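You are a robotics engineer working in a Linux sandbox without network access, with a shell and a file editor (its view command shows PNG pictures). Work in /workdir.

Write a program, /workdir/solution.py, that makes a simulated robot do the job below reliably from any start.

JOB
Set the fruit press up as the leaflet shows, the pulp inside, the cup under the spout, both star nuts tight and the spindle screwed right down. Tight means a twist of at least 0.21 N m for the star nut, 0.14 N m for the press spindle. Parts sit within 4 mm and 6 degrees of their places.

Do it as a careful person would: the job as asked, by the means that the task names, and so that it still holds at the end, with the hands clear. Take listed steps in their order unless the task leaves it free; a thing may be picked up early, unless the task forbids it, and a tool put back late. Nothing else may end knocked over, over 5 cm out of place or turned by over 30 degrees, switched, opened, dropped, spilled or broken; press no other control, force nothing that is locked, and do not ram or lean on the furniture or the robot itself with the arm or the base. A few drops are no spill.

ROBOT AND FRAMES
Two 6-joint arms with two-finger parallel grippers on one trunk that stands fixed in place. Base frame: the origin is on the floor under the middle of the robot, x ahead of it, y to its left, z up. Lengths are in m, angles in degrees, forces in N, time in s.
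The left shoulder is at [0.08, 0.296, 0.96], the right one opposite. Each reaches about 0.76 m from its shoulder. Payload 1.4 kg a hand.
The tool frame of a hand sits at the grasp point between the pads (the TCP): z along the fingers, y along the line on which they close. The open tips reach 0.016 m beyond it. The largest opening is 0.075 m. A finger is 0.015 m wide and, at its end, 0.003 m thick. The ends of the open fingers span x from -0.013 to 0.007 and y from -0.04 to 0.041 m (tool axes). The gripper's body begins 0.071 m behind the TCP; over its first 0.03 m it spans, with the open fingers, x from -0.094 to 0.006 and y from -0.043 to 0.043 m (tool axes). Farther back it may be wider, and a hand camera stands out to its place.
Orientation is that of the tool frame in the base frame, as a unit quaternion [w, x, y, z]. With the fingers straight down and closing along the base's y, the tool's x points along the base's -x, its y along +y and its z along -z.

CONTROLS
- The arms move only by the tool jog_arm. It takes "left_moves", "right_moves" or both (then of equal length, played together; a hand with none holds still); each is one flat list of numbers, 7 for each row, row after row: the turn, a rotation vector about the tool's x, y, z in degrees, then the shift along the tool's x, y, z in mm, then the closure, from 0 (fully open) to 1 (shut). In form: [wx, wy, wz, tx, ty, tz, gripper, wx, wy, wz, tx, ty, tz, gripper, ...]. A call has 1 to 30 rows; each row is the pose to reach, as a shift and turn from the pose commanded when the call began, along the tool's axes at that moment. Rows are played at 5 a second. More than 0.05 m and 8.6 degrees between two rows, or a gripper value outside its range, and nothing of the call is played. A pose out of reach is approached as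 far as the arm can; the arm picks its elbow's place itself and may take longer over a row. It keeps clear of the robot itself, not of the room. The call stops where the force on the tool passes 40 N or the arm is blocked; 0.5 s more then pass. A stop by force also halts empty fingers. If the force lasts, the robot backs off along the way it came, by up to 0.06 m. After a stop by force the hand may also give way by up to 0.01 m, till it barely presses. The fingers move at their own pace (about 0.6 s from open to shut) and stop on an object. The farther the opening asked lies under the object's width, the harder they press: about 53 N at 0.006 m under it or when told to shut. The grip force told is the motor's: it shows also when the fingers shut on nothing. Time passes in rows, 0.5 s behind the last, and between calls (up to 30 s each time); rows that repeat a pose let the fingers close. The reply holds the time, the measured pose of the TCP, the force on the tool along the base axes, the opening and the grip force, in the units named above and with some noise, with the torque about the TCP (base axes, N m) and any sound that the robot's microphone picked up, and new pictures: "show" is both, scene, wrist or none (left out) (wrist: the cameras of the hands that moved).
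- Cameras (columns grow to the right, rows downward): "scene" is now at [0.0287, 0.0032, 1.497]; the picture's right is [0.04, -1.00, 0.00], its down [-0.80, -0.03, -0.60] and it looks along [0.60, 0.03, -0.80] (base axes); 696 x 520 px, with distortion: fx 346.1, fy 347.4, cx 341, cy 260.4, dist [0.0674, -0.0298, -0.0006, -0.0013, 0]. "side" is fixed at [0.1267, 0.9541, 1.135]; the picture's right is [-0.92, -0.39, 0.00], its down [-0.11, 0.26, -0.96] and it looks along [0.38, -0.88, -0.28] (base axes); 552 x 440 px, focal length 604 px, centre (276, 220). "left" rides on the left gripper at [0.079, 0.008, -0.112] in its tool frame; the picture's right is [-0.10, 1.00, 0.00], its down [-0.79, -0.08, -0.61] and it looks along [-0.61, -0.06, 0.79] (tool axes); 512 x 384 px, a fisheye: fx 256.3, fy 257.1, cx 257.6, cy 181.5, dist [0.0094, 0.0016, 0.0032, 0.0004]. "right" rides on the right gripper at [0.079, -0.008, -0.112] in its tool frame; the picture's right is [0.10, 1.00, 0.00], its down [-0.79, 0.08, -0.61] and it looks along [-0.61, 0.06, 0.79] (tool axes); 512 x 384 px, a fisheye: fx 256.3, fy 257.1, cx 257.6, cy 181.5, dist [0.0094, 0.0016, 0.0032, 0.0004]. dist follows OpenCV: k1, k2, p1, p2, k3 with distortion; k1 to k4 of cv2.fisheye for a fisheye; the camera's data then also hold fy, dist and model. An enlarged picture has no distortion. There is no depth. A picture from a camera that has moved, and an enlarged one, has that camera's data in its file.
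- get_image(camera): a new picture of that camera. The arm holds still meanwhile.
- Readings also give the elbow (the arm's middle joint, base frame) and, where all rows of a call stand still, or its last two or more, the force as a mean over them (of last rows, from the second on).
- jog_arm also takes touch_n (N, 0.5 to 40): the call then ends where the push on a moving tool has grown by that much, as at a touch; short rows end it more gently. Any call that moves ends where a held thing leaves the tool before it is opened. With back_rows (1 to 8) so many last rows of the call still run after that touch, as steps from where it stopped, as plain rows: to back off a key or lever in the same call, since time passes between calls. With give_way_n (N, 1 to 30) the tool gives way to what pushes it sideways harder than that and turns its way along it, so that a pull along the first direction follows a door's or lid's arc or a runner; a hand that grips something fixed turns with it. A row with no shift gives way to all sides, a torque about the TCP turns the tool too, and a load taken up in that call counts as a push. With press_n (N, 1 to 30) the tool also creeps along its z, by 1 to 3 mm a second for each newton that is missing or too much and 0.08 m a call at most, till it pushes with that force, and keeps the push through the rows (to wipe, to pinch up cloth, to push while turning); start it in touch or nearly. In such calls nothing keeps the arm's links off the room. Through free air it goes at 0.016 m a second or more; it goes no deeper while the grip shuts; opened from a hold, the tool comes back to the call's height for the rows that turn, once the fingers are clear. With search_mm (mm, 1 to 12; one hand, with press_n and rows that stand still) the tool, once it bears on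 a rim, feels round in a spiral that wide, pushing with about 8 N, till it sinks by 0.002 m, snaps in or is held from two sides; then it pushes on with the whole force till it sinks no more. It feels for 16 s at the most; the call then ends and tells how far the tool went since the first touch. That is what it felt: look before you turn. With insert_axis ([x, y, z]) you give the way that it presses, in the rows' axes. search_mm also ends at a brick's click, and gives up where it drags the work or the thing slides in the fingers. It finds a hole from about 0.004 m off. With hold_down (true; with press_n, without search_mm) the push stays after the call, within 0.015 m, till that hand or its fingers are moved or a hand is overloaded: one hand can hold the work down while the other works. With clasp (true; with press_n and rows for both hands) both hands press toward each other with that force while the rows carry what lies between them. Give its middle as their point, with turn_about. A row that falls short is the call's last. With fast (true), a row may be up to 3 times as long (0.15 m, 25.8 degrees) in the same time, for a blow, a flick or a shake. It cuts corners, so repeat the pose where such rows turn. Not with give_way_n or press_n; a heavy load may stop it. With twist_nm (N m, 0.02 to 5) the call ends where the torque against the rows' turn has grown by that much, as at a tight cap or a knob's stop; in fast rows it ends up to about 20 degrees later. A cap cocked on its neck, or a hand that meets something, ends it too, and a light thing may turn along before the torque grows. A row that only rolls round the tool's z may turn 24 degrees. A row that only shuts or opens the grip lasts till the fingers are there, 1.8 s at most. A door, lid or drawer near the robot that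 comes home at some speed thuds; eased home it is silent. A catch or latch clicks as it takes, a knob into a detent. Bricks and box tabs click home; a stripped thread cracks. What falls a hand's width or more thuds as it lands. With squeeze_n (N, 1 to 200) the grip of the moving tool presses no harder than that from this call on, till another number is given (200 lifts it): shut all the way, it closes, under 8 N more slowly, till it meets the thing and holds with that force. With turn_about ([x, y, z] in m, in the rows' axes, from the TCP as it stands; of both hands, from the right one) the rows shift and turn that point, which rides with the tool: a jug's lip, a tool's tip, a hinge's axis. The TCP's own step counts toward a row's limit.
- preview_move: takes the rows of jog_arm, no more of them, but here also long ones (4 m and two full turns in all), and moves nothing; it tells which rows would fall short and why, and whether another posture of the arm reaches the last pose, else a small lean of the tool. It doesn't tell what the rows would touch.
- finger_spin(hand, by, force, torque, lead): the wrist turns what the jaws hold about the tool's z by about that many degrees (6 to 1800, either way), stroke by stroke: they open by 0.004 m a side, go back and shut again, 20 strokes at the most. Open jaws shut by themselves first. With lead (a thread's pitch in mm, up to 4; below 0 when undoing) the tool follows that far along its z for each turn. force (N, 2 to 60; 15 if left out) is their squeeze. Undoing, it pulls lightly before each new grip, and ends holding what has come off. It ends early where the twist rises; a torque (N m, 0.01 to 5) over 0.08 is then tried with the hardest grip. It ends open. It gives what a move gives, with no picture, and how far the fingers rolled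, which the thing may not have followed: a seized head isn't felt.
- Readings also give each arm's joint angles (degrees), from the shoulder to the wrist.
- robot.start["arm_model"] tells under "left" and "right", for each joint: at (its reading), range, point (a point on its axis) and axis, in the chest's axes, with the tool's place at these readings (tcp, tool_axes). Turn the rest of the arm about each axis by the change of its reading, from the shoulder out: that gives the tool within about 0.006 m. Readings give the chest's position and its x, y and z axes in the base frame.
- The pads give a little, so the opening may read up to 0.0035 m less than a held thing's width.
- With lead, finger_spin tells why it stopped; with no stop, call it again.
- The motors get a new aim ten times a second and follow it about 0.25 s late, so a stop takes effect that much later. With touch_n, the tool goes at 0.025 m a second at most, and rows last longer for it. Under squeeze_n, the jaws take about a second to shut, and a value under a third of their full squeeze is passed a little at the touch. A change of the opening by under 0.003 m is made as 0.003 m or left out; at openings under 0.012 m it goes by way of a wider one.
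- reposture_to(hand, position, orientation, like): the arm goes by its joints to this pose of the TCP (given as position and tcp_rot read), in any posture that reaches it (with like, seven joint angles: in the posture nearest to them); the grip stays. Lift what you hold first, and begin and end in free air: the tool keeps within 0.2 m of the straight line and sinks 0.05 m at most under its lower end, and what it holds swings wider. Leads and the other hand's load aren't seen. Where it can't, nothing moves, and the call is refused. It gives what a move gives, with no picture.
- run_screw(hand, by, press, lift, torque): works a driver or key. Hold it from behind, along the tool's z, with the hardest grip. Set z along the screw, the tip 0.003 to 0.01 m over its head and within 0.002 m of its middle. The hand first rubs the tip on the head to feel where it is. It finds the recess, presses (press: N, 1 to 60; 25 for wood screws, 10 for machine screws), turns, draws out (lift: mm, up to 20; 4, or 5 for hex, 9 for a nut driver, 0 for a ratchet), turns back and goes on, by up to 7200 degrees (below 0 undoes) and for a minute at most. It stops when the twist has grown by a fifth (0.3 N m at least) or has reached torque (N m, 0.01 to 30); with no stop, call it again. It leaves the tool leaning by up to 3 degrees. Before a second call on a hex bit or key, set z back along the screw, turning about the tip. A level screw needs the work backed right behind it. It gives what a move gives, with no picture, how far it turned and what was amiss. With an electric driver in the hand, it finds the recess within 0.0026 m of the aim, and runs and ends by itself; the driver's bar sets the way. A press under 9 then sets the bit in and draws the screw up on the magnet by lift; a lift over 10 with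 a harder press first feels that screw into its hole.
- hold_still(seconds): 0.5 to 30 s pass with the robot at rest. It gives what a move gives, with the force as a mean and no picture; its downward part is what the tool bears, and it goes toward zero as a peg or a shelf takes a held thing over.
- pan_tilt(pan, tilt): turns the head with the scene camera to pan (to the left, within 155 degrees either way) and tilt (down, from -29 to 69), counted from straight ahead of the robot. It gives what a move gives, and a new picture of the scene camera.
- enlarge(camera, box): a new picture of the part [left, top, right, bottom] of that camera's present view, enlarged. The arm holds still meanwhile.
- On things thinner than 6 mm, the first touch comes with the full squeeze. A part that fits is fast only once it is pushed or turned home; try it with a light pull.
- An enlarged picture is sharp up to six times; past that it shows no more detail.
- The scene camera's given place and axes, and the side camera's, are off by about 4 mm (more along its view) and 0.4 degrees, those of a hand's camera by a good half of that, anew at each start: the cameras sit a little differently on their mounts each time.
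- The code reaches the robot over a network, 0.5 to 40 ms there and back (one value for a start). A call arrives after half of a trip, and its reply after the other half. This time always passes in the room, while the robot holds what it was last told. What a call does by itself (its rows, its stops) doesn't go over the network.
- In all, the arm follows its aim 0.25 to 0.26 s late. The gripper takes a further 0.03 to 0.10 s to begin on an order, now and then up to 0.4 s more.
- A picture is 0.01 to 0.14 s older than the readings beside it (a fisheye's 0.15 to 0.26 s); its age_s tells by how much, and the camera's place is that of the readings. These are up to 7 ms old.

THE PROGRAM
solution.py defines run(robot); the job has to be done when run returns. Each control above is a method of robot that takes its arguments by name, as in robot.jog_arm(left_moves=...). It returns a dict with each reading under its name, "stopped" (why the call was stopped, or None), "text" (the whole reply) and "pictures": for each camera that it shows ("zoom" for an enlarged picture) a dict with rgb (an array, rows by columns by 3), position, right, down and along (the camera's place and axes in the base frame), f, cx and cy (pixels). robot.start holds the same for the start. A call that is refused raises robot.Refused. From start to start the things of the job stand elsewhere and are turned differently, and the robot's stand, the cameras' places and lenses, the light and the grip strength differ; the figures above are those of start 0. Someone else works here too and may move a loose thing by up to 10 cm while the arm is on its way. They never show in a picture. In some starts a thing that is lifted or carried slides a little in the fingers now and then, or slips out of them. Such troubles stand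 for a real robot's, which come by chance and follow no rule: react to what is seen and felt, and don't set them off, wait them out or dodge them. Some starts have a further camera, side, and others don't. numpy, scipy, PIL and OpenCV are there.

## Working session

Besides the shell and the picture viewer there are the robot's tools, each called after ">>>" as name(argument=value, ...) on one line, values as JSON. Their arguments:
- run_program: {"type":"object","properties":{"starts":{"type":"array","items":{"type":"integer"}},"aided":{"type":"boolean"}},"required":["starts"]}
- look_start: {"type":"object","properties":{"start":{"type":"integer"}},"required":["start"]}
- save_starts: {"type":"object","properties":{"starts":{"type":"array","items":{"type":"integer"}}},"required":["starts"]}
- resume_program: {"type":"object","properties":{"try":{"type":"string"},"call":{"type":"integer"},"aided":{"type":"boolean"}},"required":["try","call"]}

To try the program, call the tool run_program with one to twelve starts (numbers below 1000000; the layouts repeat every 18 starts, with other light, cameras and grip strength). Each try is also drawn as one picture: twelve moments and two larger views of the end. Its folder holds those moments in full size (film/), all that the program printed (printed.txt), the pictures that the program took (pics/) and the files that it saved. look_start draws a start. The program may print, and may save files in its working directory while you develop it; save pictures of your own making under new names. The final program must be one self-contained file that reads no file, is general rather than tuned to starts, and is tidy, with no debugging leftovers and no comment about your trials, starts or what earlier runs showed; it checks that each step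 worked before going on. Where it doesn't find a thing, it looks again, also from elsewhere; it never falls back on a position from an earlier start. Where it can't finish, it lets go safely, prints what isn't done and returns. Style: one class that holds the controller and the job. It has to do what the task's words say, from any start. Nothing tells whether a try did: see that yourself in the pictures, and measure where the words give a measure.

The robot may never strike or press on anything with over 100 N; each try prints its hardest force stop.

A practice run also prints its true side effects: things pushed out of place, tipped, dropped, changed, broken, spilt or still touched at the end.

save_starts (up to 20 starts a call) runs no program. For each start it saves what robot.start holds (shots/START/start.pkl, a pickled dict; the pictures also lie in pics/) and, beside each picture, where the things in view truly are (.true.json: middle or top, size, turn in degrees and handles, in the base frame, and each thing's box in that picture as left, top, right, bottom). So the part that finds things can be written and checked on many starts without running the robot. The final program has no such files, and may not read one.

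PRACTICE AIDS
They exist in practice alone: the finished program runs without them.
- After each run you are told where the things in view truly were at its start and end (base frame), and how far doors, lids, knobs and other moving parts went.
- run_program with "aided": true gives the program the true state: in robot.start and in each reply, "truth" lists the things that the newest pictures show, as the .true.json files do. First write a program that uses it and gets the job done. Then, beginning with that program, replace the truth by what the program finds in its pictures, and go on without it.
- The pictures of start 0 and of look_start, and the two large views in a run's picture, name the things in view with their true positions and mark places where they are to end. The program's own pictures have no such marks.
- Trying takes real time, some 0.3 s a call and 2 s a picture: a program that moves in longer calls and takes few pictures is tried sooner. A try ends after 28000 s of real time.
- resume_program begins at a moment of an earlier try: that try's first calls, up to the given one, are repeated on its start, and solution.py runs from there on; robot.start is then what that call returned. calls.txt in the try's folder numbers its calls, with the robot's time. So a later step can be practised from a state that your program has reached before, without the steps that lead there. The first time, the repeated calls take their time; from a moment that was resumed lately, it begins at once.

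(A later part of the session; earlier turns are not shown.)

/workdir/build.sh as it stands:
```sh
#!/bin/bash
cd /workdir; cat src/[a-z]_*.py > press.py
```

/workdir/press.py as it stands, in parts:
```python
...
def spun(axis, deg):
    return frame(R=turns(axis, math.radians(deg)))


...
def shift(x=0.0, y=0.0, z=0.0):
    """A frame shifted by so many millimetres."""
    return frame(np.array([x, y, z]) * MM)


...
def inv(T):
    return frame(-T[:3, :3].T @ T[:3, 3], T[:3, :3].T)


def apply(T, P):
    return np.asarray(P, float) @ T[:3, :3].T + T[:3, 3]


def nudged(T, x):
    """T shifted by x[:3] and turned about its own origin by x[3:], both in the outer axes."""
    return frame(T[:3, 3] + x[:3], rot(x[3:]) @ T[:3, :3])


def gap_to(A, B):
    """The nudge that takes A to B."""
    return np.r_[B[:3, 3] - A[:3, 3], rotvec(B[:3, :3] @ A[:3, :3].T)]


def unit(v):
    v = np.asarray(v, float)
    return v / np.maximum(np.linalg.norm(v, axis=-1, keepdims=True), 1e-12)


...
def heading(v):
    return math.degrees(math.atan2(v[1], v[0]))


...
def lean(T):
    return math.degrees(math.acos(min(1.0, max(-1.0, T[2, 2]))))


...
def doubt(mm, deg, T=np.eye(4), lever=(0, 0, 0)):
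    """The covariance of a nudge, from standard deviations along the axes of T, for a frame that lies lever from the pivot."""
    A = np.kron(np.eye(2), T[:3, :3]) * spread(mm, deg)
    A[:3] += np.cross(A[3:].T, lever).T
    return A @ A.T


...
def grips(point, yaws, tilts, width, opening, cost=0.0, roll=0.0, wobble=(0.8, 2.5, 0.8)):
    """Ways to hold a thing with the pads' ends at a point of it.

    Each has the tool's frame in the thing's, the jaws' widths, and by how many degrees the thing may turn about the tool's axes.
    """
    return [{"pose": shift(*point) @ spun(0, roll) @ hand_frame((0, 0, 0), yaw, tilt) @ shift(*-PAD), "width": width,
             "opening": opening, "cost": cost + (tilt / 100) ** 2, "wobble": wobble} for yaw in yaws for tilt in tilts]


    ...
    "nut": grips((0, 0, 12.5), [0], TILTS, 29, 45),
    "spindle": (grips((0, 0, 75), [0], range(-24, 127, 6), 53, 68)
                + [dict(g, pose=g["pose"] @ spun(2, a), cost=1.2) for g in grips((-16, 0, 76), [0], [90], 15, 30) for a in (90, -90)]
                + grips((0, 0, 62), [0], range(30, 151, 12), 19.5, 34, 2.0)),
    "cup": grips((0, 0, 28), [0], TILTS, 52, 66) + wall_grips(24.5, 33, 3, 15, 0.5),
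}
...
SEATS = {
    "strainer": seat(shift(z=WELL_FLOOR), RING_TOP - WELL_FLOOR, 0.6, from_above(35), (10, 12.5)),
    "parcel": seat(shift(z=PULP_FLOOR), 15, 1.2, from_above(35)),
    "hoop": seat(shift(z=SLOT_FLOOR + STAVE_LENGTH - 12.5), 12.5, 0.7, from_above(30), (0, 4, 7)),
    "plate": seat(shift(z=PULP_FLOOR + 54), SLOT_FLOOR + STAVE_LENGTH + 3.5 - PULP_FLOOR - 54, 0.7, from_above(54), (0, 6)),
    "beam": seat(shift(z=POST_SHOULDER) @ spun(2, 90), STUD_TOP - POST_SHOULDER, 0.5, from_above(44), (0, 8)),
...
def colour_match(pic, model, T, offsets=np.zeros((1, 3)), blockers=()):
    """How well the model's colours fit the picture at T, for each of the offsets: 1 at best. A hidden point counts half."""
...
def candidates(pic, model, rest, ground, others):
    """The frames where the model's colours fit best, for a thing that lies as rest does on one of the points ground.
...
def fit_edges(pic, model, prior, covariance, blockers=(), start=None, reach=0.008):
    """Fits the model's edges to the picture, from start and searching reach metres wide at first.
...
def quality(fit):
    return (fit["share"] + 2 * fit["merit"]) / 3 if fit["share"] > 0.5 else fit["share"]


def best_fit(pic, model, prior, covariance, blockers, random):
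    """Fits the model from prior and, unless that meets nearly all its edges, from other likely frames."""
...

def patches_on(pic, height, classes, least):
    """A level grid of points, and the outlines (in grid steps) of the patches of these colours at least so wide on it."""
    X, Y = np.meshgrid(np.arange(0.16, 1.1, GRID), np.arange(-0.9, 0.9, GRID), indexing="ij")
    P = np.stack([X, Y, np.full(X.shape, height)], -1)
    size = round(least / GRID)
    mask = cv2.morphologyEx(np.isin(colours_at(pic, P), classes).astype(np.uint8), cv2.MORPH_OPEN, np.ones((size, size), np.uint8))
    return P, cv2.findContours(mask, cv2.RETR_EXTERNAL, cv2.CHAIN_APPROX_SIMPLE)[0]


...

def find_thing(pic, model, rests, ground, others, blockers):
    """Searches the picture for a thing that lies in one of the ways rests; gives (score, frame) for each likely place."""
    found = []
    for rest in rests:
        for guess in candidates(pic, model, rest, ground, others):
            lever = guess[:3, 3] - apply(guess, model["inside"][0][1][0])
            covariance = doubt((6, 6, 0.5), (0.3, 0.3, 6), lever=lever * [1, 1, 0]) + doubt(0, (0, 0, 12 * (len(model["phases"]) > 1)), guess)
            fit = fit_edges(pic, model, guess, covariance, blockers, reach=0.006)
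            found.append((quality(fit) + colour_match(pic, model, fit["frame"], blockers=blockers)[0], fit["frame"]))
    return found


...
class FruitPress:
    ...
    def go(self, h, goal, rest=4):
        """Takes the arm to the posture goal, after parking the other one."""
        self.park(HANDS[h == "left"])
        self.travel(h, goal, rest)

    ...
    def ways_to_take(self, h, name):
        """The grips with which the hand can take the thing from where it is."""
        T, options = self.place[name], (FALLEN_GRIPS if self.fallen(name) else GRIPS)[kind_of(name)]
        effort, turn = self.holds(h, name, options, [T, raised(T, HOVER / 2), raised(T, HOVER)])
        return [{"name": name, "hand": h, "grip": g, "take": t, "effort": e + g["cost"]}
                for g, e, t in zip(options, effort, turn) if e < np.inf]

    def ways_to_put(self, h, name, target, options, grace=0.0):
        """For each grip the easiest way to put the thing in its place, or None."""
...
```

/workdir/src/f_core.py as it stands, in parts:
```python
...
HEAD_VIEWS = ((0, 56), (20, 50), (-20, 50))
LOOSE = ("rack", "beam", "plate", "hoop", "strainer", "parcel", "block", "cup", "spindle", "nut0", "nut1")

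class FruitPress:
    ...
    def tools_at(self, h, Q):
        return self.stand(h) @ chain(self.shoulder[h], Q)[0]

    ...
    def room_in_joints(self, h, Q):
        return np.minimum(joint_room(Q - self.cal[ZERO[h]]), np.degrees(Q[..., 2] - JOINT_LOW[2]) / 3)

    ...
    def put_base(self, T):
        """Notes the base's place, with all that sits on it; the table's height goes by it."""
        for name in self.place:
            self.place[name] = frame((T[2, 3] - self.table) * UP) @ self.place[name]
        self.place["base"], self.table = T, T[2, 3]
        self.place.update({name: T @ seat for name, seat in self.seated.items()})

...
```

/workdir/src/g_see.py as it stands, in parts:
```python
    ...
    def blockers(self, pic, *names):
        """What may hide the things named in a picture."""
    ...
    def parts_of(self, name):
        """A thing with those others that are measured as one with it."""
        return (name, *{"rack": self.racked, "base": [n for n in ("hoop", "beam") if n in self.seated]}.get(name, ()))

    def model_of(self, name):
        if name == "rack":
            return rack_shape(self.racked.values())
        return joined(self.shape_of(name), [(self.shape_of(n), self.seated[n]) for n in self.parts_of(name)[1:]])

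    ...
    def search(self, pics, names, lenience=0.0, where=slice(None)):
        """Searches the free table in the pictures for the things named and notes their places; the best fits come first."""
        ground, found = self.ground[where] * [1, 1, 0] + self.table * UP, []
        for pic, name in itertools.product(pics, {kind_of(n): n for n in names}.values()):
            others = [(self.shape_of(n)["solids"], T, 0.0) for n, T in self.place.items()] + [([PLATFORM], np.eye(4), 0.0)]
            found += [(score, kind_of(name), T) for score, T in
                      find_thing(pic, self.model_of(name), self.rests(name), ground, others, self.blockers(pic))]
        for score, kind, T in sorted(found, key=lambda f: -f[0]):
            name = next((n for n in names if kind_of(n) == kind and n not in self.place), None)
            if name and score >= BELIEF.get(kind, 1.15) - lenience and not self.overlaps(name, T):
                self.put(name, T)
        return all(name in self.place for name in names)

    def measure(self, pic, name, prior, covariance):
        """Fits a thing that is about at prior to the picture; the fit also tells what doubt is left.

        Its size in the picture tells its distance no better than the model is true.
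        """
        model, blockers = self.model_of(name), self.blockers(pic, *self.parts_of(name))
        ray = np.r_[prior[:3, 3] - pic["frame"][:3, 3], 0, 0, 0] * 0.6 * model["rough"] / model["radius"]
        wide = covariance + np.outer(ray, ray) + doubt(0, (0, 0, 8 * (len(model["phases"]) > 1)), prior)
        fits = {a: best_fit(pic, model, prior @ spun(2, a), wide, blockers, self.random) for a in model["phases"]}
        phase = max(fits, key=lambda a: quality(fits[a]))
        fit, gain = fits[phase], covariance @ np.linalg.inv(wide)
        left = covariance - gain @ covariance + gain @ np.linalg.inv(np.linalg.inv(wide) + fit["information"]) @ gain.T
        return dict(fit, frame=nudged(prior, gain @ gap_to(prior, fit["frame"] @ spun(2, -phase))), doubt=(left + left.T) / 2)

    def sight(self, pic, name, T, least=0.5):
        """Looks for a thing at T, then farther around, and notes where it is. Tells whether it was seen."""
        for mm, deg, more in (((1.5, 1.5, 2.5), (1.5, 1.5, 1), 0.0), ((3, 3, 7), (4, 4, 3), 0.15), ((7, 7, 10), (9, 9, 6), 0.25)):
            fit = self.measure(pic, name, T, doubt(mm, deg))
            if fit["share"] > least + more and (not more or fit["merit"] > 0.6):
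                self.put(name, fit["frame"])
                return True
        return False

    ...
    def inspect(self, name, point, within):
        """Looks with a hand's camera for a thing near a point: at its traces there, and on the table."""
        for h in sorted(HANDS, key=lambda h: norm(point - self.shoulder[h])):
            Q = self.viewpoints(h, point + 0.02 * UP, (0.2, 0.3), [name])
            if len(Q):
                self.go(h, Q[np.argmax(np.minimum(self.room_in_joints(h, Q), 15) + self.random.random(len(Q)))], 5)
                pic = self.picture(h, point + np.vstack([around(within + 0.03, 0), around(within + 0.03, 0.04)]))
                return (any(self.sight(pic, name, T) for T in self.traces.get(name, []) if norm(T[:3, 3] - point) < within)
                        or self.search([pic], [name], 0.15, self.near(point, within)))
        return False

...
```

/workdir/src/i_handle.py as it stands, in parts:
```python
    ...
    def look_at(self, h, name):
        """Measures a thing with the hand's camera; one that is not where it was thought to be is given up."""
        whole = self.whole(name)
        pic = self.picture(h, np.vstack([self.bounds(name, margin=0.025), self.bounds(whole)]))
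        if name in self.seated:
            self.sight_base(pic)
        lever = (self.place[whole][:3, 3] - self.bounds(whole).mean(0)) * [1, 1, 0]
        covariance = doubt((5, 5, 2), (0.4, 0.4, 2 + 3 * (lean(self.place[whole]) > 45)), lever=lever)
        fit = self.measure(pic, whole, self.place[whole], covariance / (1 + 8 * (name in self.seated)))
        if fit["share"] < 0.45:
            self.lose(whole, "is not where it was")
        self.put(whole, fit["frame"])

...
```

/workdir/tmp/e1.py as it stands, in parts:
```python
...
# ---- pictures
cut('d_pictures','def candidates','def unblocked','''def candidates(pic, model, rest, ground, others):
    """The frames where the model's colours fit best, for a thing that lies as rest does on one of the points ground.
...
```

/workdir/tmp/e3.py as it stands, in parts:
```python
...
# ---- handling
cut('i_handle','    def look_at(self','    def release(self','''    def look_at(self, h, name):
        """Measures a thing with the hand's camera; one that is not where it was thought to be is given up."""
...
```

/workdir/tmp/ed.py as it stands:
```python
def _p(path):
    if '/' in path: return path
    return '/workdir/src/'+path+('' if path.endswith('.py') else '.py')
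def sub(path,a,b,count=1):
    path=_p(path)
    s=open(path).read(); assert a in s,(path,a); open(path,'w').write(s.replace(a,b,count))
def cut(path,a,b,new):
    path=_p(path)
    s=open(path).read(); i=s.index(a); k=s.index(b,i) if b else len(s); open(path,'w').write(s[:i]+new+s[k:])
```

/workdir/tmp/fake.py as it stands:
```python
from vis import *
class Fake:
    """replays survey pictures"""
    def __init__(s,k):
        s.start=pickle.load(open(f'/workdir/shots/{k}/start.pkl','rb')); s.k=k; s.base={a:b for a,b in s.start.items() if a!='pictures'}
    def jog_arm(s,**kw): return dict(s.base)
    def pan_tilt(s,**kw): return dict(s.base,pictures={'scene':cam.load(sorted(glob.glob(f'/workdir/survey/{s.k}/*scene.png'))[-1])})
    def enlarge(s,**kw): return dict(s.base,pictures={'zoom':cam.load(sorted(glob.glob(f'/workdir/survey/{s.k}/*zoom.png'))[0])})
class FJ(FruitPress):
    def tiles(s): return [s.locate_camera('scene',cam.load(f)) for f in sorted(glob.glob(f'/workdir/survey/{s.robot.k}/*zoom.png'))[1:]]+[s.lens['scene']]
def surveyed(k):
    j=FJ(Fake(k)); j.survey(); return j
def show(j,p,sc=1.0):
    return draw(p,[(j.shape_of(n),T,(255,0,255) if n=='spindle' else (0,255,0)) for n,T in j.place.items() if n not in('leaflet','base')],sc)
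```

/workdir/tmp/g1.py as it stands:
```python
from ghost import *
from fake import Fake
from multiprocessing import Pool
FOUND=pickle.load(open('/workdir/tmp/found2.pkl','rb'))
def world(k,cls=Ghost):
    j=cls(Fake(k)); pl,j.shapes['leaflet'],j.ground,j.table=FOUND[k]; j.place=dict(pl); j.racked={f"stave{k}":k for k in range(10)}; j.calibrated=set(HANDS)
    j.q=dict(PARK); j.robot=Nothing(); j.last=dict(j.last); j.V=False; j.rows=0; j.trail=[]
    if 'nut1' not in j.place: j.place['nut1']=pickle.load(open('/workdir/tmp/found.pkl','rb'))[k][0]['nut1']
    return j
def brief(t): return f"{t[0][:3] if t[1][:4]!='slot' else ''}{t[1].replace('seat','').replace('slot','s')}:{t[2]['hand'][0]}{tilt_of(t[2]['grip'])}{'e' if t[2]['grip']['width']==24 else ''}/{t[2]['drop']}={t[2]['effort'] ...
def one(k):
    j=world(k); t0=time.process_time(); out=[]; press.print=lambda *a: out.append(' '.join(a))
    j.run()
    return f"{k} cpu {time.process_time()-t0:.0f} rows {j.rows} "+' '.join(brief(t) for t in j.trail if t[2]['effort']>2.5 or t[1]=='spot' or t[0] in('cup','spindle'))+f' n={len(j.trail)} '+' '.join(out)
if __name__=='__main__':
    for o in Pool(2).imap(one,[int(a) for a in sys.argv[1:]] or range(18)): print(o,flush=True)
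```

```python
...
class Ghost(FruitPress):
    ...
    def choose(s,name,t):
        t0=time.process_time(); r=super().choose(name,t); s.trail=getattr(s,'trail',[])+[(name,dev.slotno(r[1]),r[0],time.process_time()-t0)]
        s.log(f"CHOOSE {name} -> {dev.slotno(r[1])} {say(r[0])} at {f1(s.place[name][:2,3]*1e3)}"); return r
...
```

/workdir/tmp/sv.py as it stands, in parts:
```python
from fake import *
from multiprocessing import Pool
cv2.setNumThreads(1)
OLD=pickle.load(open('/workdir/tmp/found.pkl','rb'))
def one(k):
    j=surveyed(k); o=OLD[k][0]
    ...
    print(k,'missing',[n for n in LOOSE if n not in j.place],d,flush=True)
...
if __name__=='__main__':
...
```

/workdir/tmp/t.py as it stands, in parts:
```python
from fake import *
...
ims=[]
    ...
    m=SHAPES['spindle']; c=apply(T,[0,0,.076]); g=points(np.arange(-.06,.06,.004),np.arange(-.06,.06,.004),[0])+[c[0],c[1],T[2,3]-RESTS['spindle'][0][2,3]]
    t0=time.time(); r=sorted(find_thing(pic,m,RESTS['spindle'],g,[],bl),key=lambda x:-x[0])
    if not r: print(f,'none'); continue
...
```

View /workdir/tmp/m.png

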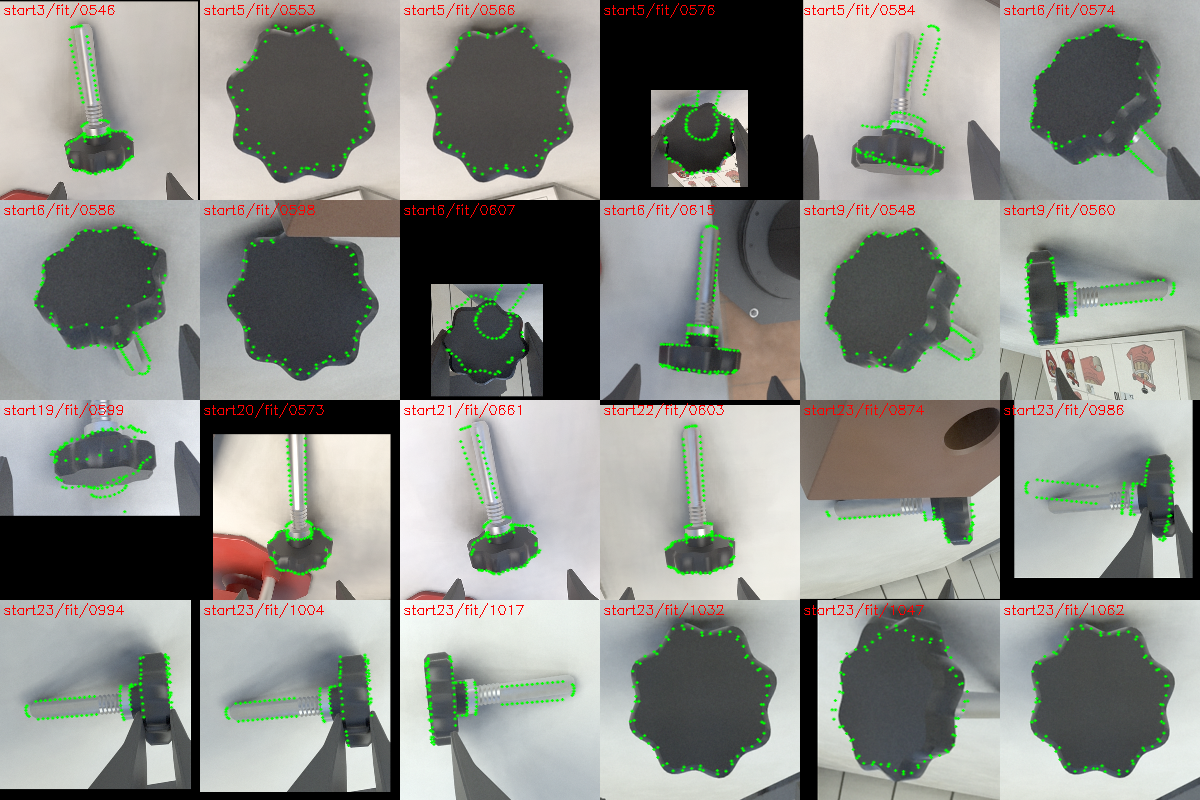

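```bash
cd /workdir/tmp && cat > e4.py <<'EOF'
from ed import *
cut('d_pictures','def find_thing','','''def find_thing(pic, model, rests, ground, others, blockers, random):
    """Searches the picture for a thing that lies in one of the ways rests; gives (score, frame) for each likely place."""
    def on_table(T):
        return doubt((5, 5, 0.5), (0.3, 0.3, 6), lever=(T[:3, 3] - apply(T, model["inside"][0][1][0])) * [1, 1, 0])

    def scored(fit):
        return quality(fit) + colour_match(pic, model, fit["frame"], blockers=blockers)[0], fit["frame"]

    guesses = [guess for rest in rests for guess in candidates(pic, model, rest, ground, others)]
    found = sorted((scored(fit_edges(pic, model, T, on_table(T), blockers, reach=0.006)) for T in guesses), key=lambda f: -f[0])
    return found + [scored(measured(pic, model, T, on_table(T), blockers, random)) for score, T in found[:6] if score > 0.8 and lean(T) > 45]
''')
sub('d_pictures','def patches_on','''def measured(pic, model, prior, covariance, blockers, random):
    """Fits a thing that is about at prior to the picture; the fit also tells what doubt is left.

    Its size in the picture tells its distance no better than the model is true.
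    """
    ray = np.r_[prior[:3, 3] - pic["frame"][:3, 3], 0, 0, 0] * 0.6 * model["rough"] / model["radius"]
    wide = covariance + np.outer(ray, ray) + doubt(0, (0, 0, 8 * (len(model["phases"]) > 1)), prior)
    fits = {a: best_fit(pic, model, prior @ spun(2, a), wide, blockers, random) for a in model["phases"]}
    phase = max(fits, key=lambda a: quality(fits[a]))
    fit, gain = fits[phase], covariance @ np.linalg.inv(wide)
    left = covariance - gain @ covariance + gain @ np.linalg.inv(np.linalg.inv(wide) + fit["information"]) @ gain.T
    return dict(fit, frame=nudged(prior, gain @ gap_to(prior, fit["frame"] @ spun(2, -phase))), doubt=(left + left.T) / 2)


def patches_on''')
cut('g_see','    def measure(self','    def sight(self','''    def measure(self, pic, name, prior, covariance):
        return measured(pic, self.model_of(name), prior, covariance, self.blockers(pic, *self.parts_of(name)), self.random)

''')
sub('g_see','others, self.blockers(pic))]','others, self.blockers(pic), self.random)]')
sub('g_see','''                self.go(h, Q[np.argmax(np.minimum(self.room_in_joints(h, Q), 15) + self.random.random(len(Q)))], 5)
''','''                steepness = unit([apply(T, self.camera_place[h]) - point for T in self.tools_at(h, Q)])[:, 2]
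                self.go(h, Q[np.argmax(steepness + 0.1 * self.random.random(len(Q)))], 5)
''')
EOF
python3 e4.py; ../build.sh; sed -i 's/g,\[\],bl)/g,[],bl,np.random.default_rng(0))/' t.py; timeout 550 python3 t.py | awk '{printf "%s %s %s %s %s | ", $1,$2,$4,$6,$7} NR%3==0{print ""}'
```

```text
022_start3/fit/0546 1.73 1.14 -0 3.6s | 022_start5/fit/0553 1.21 1.09 -3 3.1s | 022_start5/fit/0566 1.26 1.13 3 3.2s | 
022_start5/fit/0576 1.41 1.35 -178 3.4s | 022_start5/fit/0584 1.52 1.08 -4 3.7s | 022_start6/fit/0574 1.66 1.37 -159 3.4s | 
022_start6/fit/0586 1.59 1.37 -178 3.3s | 022_start6/fit/0598 1.45 1.22 -2 3.0s | 022_start6/fit/0607 1.49 1.18 180 3.6s | 
022_start6/fit/0615 1.75 1.03 -0 3.7s | 022_start9/fit/0548 1.63 1.34 -139 3.7s | 022_start9/fit/0560 1.54 0.93 -0 3.7s | 
023_start19/fit/0599 1.45 1.14 -0 3.1s | 023_start20/fit/0573 1.60 1.08 -0 3.6s | 023_start21/fit/0661 1.70 1.13 1 3.6s | 
023_start22/fit/0603 1.74 0.98 -1 3.5s | 023_start23/fit/0874 1.30 1.00 -0 2.9s | 023_start23/fit/0986 1.40 0.95 -1 3.6s | 
023_start23/fit/0994 1.37 0.92 0 3.6s | 023_start23/fit/1004 1.33 0.94 -4 3.4s | 023_start23/fit/1017 1.60 0.94 -0 3.5s | 
023_start23/fit/1032 1.41 1.16 -12 3.2s | 023_start23/fit/1047 1.25 1.22 -103 2.9s | 023_start23/fit/1062 1.41 1.32 -11 3.0s | 
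023_start23/fit/1077 1.52 1.00 4 3.0s | 023_start24/fit/0560 1.45 1.00 -1 3.6s | 023_start26/fit/0594 1.45 1.29 19 3.3s | 
023_start26/fit/0608 1.59 1.13 99 3.3s | 023_start26/fit/0623 1.61 1.60 61 3.1s | 023_start26/fit/0625 1.58 1.12 83 3.4s | 
023_start26/fit/0640 1.34 1.22 15 3.2s | 023_start26/fit/0655 1.23 1.20 7 3.3s | /workdir/runs/023_start26/fit/0704_spindle.pkl none    | 
/workdir/runs/023_start26/fit/0706_spindle.pkl none    | /workdir/runs/023_start26/fit/0739_spindle.pkl none    | /workdir/runs/023_start26/fit/0741_spindle.pkl none    | 
023_start26/fit/0777 0.63 0.53 169 0.3s | 023_start29/fit/0628 1.28 1.02 -0 3.7s | 023_start29/fit/0731 1.48 1.01 2 3.7s | 
023_start29/fit/0737 1.32 0.96 2 3.3s | 023_start30/fit/0696 1.30 0.93 158 3.1s | 
```

View /workdir/tmp/m.png

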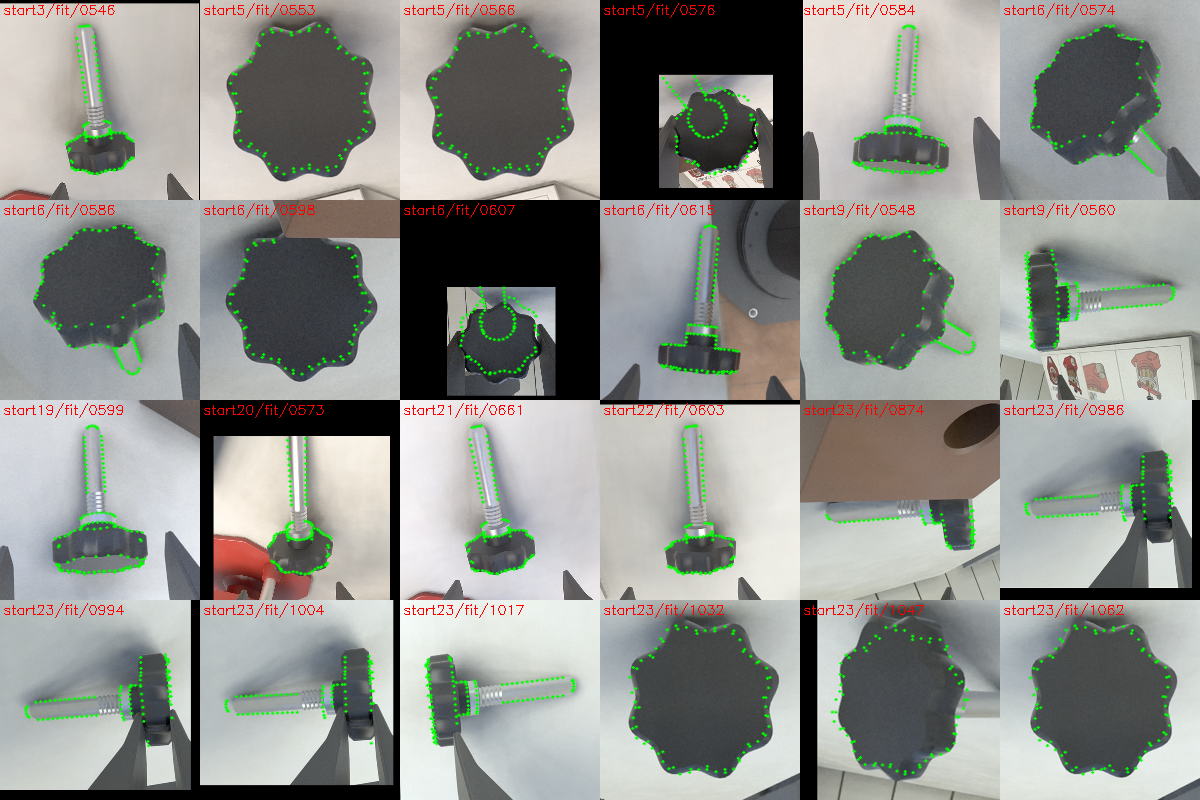

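```bash
cd /workdir/tmp && python3 - <<'EOF'
from ed import *
sub('i_handle','''        covariance = doubt((5, 5, 2), (0.4, 0.4, 2 + 3 * (lean(self.place[whole]) > 45)), lever=lever)
        fit = self.measure(pic, whole, self.place[whole], covariance / (1 + 8 * (name in self.seated)))
''','''        fit = self.measure(pic, whole, self.place[whole], doubt((5, 5, 2), (0.4, 0.4, 2.5), lever=lever) / (1 + 8 * (name in self.seated)))
''')
EOF
../build.sh; timeout 200 python3 sv.py | grep -v "\[\] \[" ; time timeout 380 python3 g1.py
```

```text
13 missing ['nut1'] ['nut1:gone']
0 cpu 106 rows 3471 s9:l54e/11=3.1 bea:l54e/0=2.8 spi:l84/0=1.7 n=18 Stopped: no grip takes the cup to its place. Not done: the cup.
1 cpu 63 rows 3461 spi:l42/0=0.7 cup:r36/0=1.9 n=19 The press is set up.
2 cpu 49 rows 3774 s4:r60e/11=3.4 s5:r60e/11=3.5 s6:l30/11=2.8 spi:l96/0=1.7 cup:r24/0=0.6 n=19 The press is set up.
3 cpu 55 rows 3670 spi:l90/0=1.8 cup:r24/0=0.7 n=19 The press is set up.
4 cpu 64 rows 3679 spi:l72/0=1.3 cup:r18/0=1.3 n=19 The press is set up.
5 cpu 58 rows 3731 spispot:l24/0=0.5 spi:l48/0=0.9 cup:r18/0=0.7 n=20 The press is set up.
6 cpu 55 rows 3867 spispot:l24/0=1.2 spi:r48/0=1.0 cup:r54/0=1.2 n=20 The press is set up.
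7 cpu 46 rows 3677 s5:r54e/11=3.3 spi:l102/0=3.3 cup:r48/0=0.8 n=19 The press is set up.
8 cpu 55 rows 3908 spispot:l24/0=1.2 spi:r60/0=0.8 cup:r48/0=0.8 n=20 The press is set up.
9 cpu 45 rows 2889 s4:l30e/11=3.2 n=17 Stopped: no grip takes the spindle to its place. Not done: the spindle, the cup.
10 cpu 52 rows 3789 s6:l30/11=2.6 spi:l54/0=1.0 cup:r24/0=0.6 n=19 The press is set up.
11 cpu 51 rows 2645  n=17 Stopped: no grip takes the spindle to its place. Not done: the spindle, the cup.
real	6m20.012s
user	0m0.350s
sys	0m0.096s
```

```bash
cd /workdir/tmp && cat > t2.py <<'EOF'
from g1 import *
def late(k):
    j=world(k); j.racked={}
    for n in ('strainer','parcel','hoop','plate','beam'): j.seated[n]=SEATS[n]['pose']
    for i in range(10): j.seated[f'stave{i}']=SLOTS[i]['pose']
    for i in (0,1): j.seated[f'nut{i}']=STUDS[i]['pose']@shift(z=-7)
    j.put_base(j.place['base']); return j
def gname(g):
    i=[id(x) for x in GRIPS['spindle']].index(id(g)); return ('K' if g['width']>50 else 'R' if g['width']<16 else 'N')+str(i)
if __name__=='__main__':
  for k in map(int,sys.argv[1:]):
    j=late(k); T=j.place['spindle']; print(k,'base',f1(j.place['base'][:2,3]*1e3),round(heading(j.place['base'][:3,0])),'knob',f1(apply(T,[0,0,.076])*1e3),'tip->knob heading %.0f'%heading(T[:3,2]),'block',f1(j.place['block'][:2,3]*1e3))
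    for h in HANDS:
        print('  ',h,'take',' '.join(f"{gname(w['grip'])}:{w['effort']:.1f}" for w in j.ways_to_take(h,'spindle')))
        print('  ',h,'put ',' '.join(f"{gname(g)}:{w['effort']:.1f}" for g,w in zip(GRIPS['spindle'],j.ways_to_put(h,'spindle',SEATS['spindle'],GRIPS['spindle'])) if w))
EOF
timeout 300 python3 t2.py 9 11 5 12 7; grep -h "CHOOSE spindle" ../runs/023_start{27,29,25}/log.txt
```

```text
9 base 477.2 70.0 179 knob 572.4 278.0 766.1 tip->knob heading -161 block 494.8 334.8
   left take 
   left put  K0:1.1 K8:0.7 K9:0.4 K10:0.3 K11:0.3 K12:0.2 K13:0.2 K14:0.2 K15:0.2 K16:0.2 K17:0.2 K18:0.2 K19:0.2 K20:1.0 R26:0.3 R27:0.5 N28:0.3 N29:0.3 N30:0.2 N31:0.2 N32:0.2 N33:0.3
   right take 
   right put  K11:0.5 K12:0.3 K13:0.3 K14:0.2 K15:0.2 K16:0.2 K17:0.2 K18:0.2 K19:0.2 K20:0.3 K21:1.7 R26:0.3 R27:0.2 N29:0.4 N30:0.3 N31:0.2 N32:0.2 N33:0.2 N34:5.2
11 base 454.0 -153.4 -179 knob 550.7 200.6 765.0 tip->knob heading 27 block 549.6 144.2
   left take 
   left put  K12:0.6 K13:0.4 K14:0.3 K15:0.3 K16:0.2 K17:0.2 K18:0.2 K19:0.2 K20:0.3 K21:0.5 R26:0.2 R27:0.2 N30:0.3 N31:0.3 N32:0.2 N33:0.3 N34:0.7
   right take 
   right put  K0:0.7 K1:1.3 K2:3.8 K7:0.4 K8:0.3 K9:0.3 K10:0.2 K11:0.2 K12:0.2 K13:0.2 K14:0.2 K15:0.2 K16:0.2 K17:0.2 K18:0.2 K19:0.3 R26:1.3 R27:0.5 N28:0.3 N29:0.2 N30:0.2 N31:0.2 N32:0.2 N33:0.4
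5 base 446.6 -107.7 179 knob 569.4 245.2 765.1 tip->knob heading 136 block 494.2 173.2
   left take K0:0.3 K1:0.4 K2:0.6
   left put  K11:0.5 K12:0.3 K13:0.3 K14:0.2 K15:0.2 K16:0.2 K17:0.2 K18:0.2 K19:0.2 K20:0.3 K21:1.6 R26:0.2 R27:0.3 N29:0.4 N30:0.3 N31:0.2 N32:0.2 N33:0.2 N34:3.4
   right take 
   right put  K0:0.6 K1:0.8 K7:0.6 K8:0.3 K9:0.3 K10:0.3 K11:0.2 K12:0.2 K13:0.2 K14:0.2 K15:0.2 K16:0.2 K17:0.2 K18:0.2 K19:0.3 K20:2.9 R26:0.8 R27:0.4 N28:0.3 N29:0.2 N30:0.2 N31:0.2 N32:0.2 N33:0.4
12 base 459.1 42.1 -178 knob 573.8 383.1 767.3 tip->knob heading 85 block 536.3 340.4
   left take K11:1.7 K12:1.3 K13:1.2 K14:0.9 K15:0.9 K16:1.0 K17:1.1 K18:1.3 K19:1.7
   left put  K0:1.4 K8:0.7 K9:0.4 K10:0.3 K11:0.3 K12:0.2 K13:0.2 K14:0.2 K15:0.2 K16:0.2 K17:0.2 K18:0.2 K19:0.2 K20:1.0 R26:0.3 R27:0.4 N28:0.3 N29:0.2 N30:0.2 N31:0.2 N32:0.2 N33:0.3
   right take 
   right put  K10:0.5 K11:0.3 K12:0.3 K13:0.2 K14:0.2 K15:0.2 K16:0.2 K17:0.2 K18:0.2 K19:0.2 K20:0.4 R26:0.3 R27:0.2 N28:1.8 N29:0.3 N30:0.2 N31:0.2 N32:0.2 N33:0.2
7 base 506.0 -102.1 -179 knob 704.6 186.6 767.2 tip->knob heading -43 block 594.7 184.9
   left take K21:2.8 K22:5.0 K24:2.7 K25:2.6
   left put  K12:0.6 K13:0.4 K14:0.3 K15:0.3 K16:0.2 K17:0.2 K18:0.2 K19:0.2 K20:0.2 K21:0.5 R26:0.2 R27:0.2 N30:0.3 N31:0.3 N32:0.2 N33:0.2 N34:0.7
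   right take 
   right put  K8:4.8 K9:0.4 K10:0.3 K11:0.3 K12:0.2 K13:0.2 K14:0.2 K15:0.2 K16:0.2 K17:0.2 K18:0.2 K19:0.2 K20:0.7 R26:0.3 R27:0.3 N28:0.4 N29:0.3 N30:0.2 N31:0.2 N32:0.2 N33:0.3
[626 1282s] CHOOSE spindle -> seat left tilt 90 w 13 drop 0 via (0, 0, 62) effort 4.2 at 498.3 166.0
[735 1461s] CHOOSE spindle -> seat left tilt 90 w 13 drop 0 via (0, 0, 62) effort 4.2 at 443.1 458.4
```

```bash
cd /workdir/tmp && python3 - <<'EOF'
from ed import *
cut('c_parts','    "spindle": (grips((0, 0, 75)','    "cup": grips','''    "spindle": (grips((0, 0, 75), [0], [*range(-24, 127, 6), *range(-120, -24, 12)], 53, 68)
                + [dict(g, pose=g["pose"] @ spun(2, a), cost=2.0) for g in grips((-18.5, 0, 76), [0], [90], 15, 28) for a in (90, -90)]
                + [g for z in (22, 42) for g in grips((0, 0, z), [0], [*range(54, 163, 12), *range(-162, -53, 12)], 10, 24, 0.5)]),
''')
sub('c_parts','"cost": cost + (tilt / 100) ** 2','"cost": cost + min(1.0, (tilt / 100) ** 2)')
EOF
../build.sh; sed -i "s/'R' if g\['width'\]<16 else 'N'/'R' if g['width']>12 else 'S'/" t2.py; cat >> t2.py <<'EOF'
    t0=time.time()
    try: p,st=j.choose('spindle',SEATS['spindle']); print('   ->',gname(p['grip']),'%.0fs'%(time.time()-t0))
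    except RuntimeError as e: print(e)
EOF
sed -i 's/j=late(k); T/j=late(k); j.V=True; T/' t2.py; timeout 500 python3 t2.py 9 11 5 12 7 6 8| grep -v " put  \|take $"
```

```text
9 base 477.2 70.0 179 knob 572.4 278.0 766.1 tip->knob heading -161 block 494.8 334.8
   left take K30:1.8 K31:0.9 K32:0.6 K33:0.6 S74:1.8 S75:1.4
CHOOSE spindle -> seat left tilt 48 w 53 drop 0 via (0, 0, 62) effort 1.0 at 640.9 301.7
   -> K32 0s
11 base 454.0 -153.4 -179 knob 550.7 200.6 765.0 tip->knob heading 27 block 549.6 144.2
   left take R34:2.6 S41:2.2
   right take S41:3.1
CHOOSE spindle -> seat left tilt 90 w 15 drop 0 via (0, 0, 62) effort 2.9 at 486.4 167.2
   -> R34 0s
5 base 446.6 -107.7 179 knob 569.4 245.2 765.1 tip->knob heading 136 block 494.2 173.2
   left take K0:0.3 K1:0.4 K2:0.6 K31:1.0 K32:0.6 K33:0.5 R34:2.8 R35:4.6 S55:2.7 S74:1.5 S75:1.4
CHOOSE spindle -> seat left tilt 60 w 53 drop 0 via (0, 0, 62) effort 1.8 at 621.8 195.2
   -> K31 0s
12 base 459.1 42.1 -178 knob 573.8 383.1 767.3 tip->knob heading 85 block 536.3 340.4
   left take K11:1.7 K12:1.3 K13:1.2 K14:0.9 K15:0.9 K16:1.0 K17:1.1 K18:1.3 K19:1.7 K31:8.3
CHOOSE spindle -> seat left tilt 66 w 53 drop 0 via (0, 0, 62) effort 1.1 at 567.8 311.0
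   -> K15 0s
7 base 506.0 -102.1 -179 knob 704.6 186.6 767.2 tip->knob heading -43 block 594.7 184.9
   left take K21:2.7 K22:4.9 K24:2.3 K25:2.0 R35:3.0 S60:3.8 S61:2.5 S62:5.1
CHOOSE spindle -> seat left tilt 90 w 15 drop 0 via (0, 0, 62) effort 3.2 at 652.1 236.4
   -> R35 0s
6 base 441.0 -52.2 -178 knob 588.9 237.3 766.5 tip->knob heading -145 block 498.1 230.3
   left take K0:0.4 K1:0.5 K2:0.6 K30:1.3 K31:0.8 K32:0.9 K33:0.6 R35:2.7 S73:2.3 S74:1.5 S75:1.4
CHOOSE spindle -> seat left tilt 36 w 53 drop 0 via (0, 0, 62) effort 1.3 at 648.5 278.4
   -> K33 0s
8 base 467.1 14.7 -179 knob 537.9 369.1 763.8 tip->knob heading -148 block 599.6 317.0
   left take K0:0.9 K29:4.1 K30:1.1 K31:0.7 K32:0.5 K33:0.5 R34:2.8 R35:2.8 S73:2.4 S74:1.5 S75:1.4
CHOOSE spindle -> seat left tilt 48 w 53 drop 0 via (0, 0, 62) effort 1.0 at 599.2 407.7
   -> K32 0s
```

```bash
cd /workdir && cat solution.py && cp -r src old/src_025
```

```text
import sys; sys.path.insert(0,'/workdir')
from dev import *
def run(robot): go_on(boot(robot,Dev,None,9000))
```

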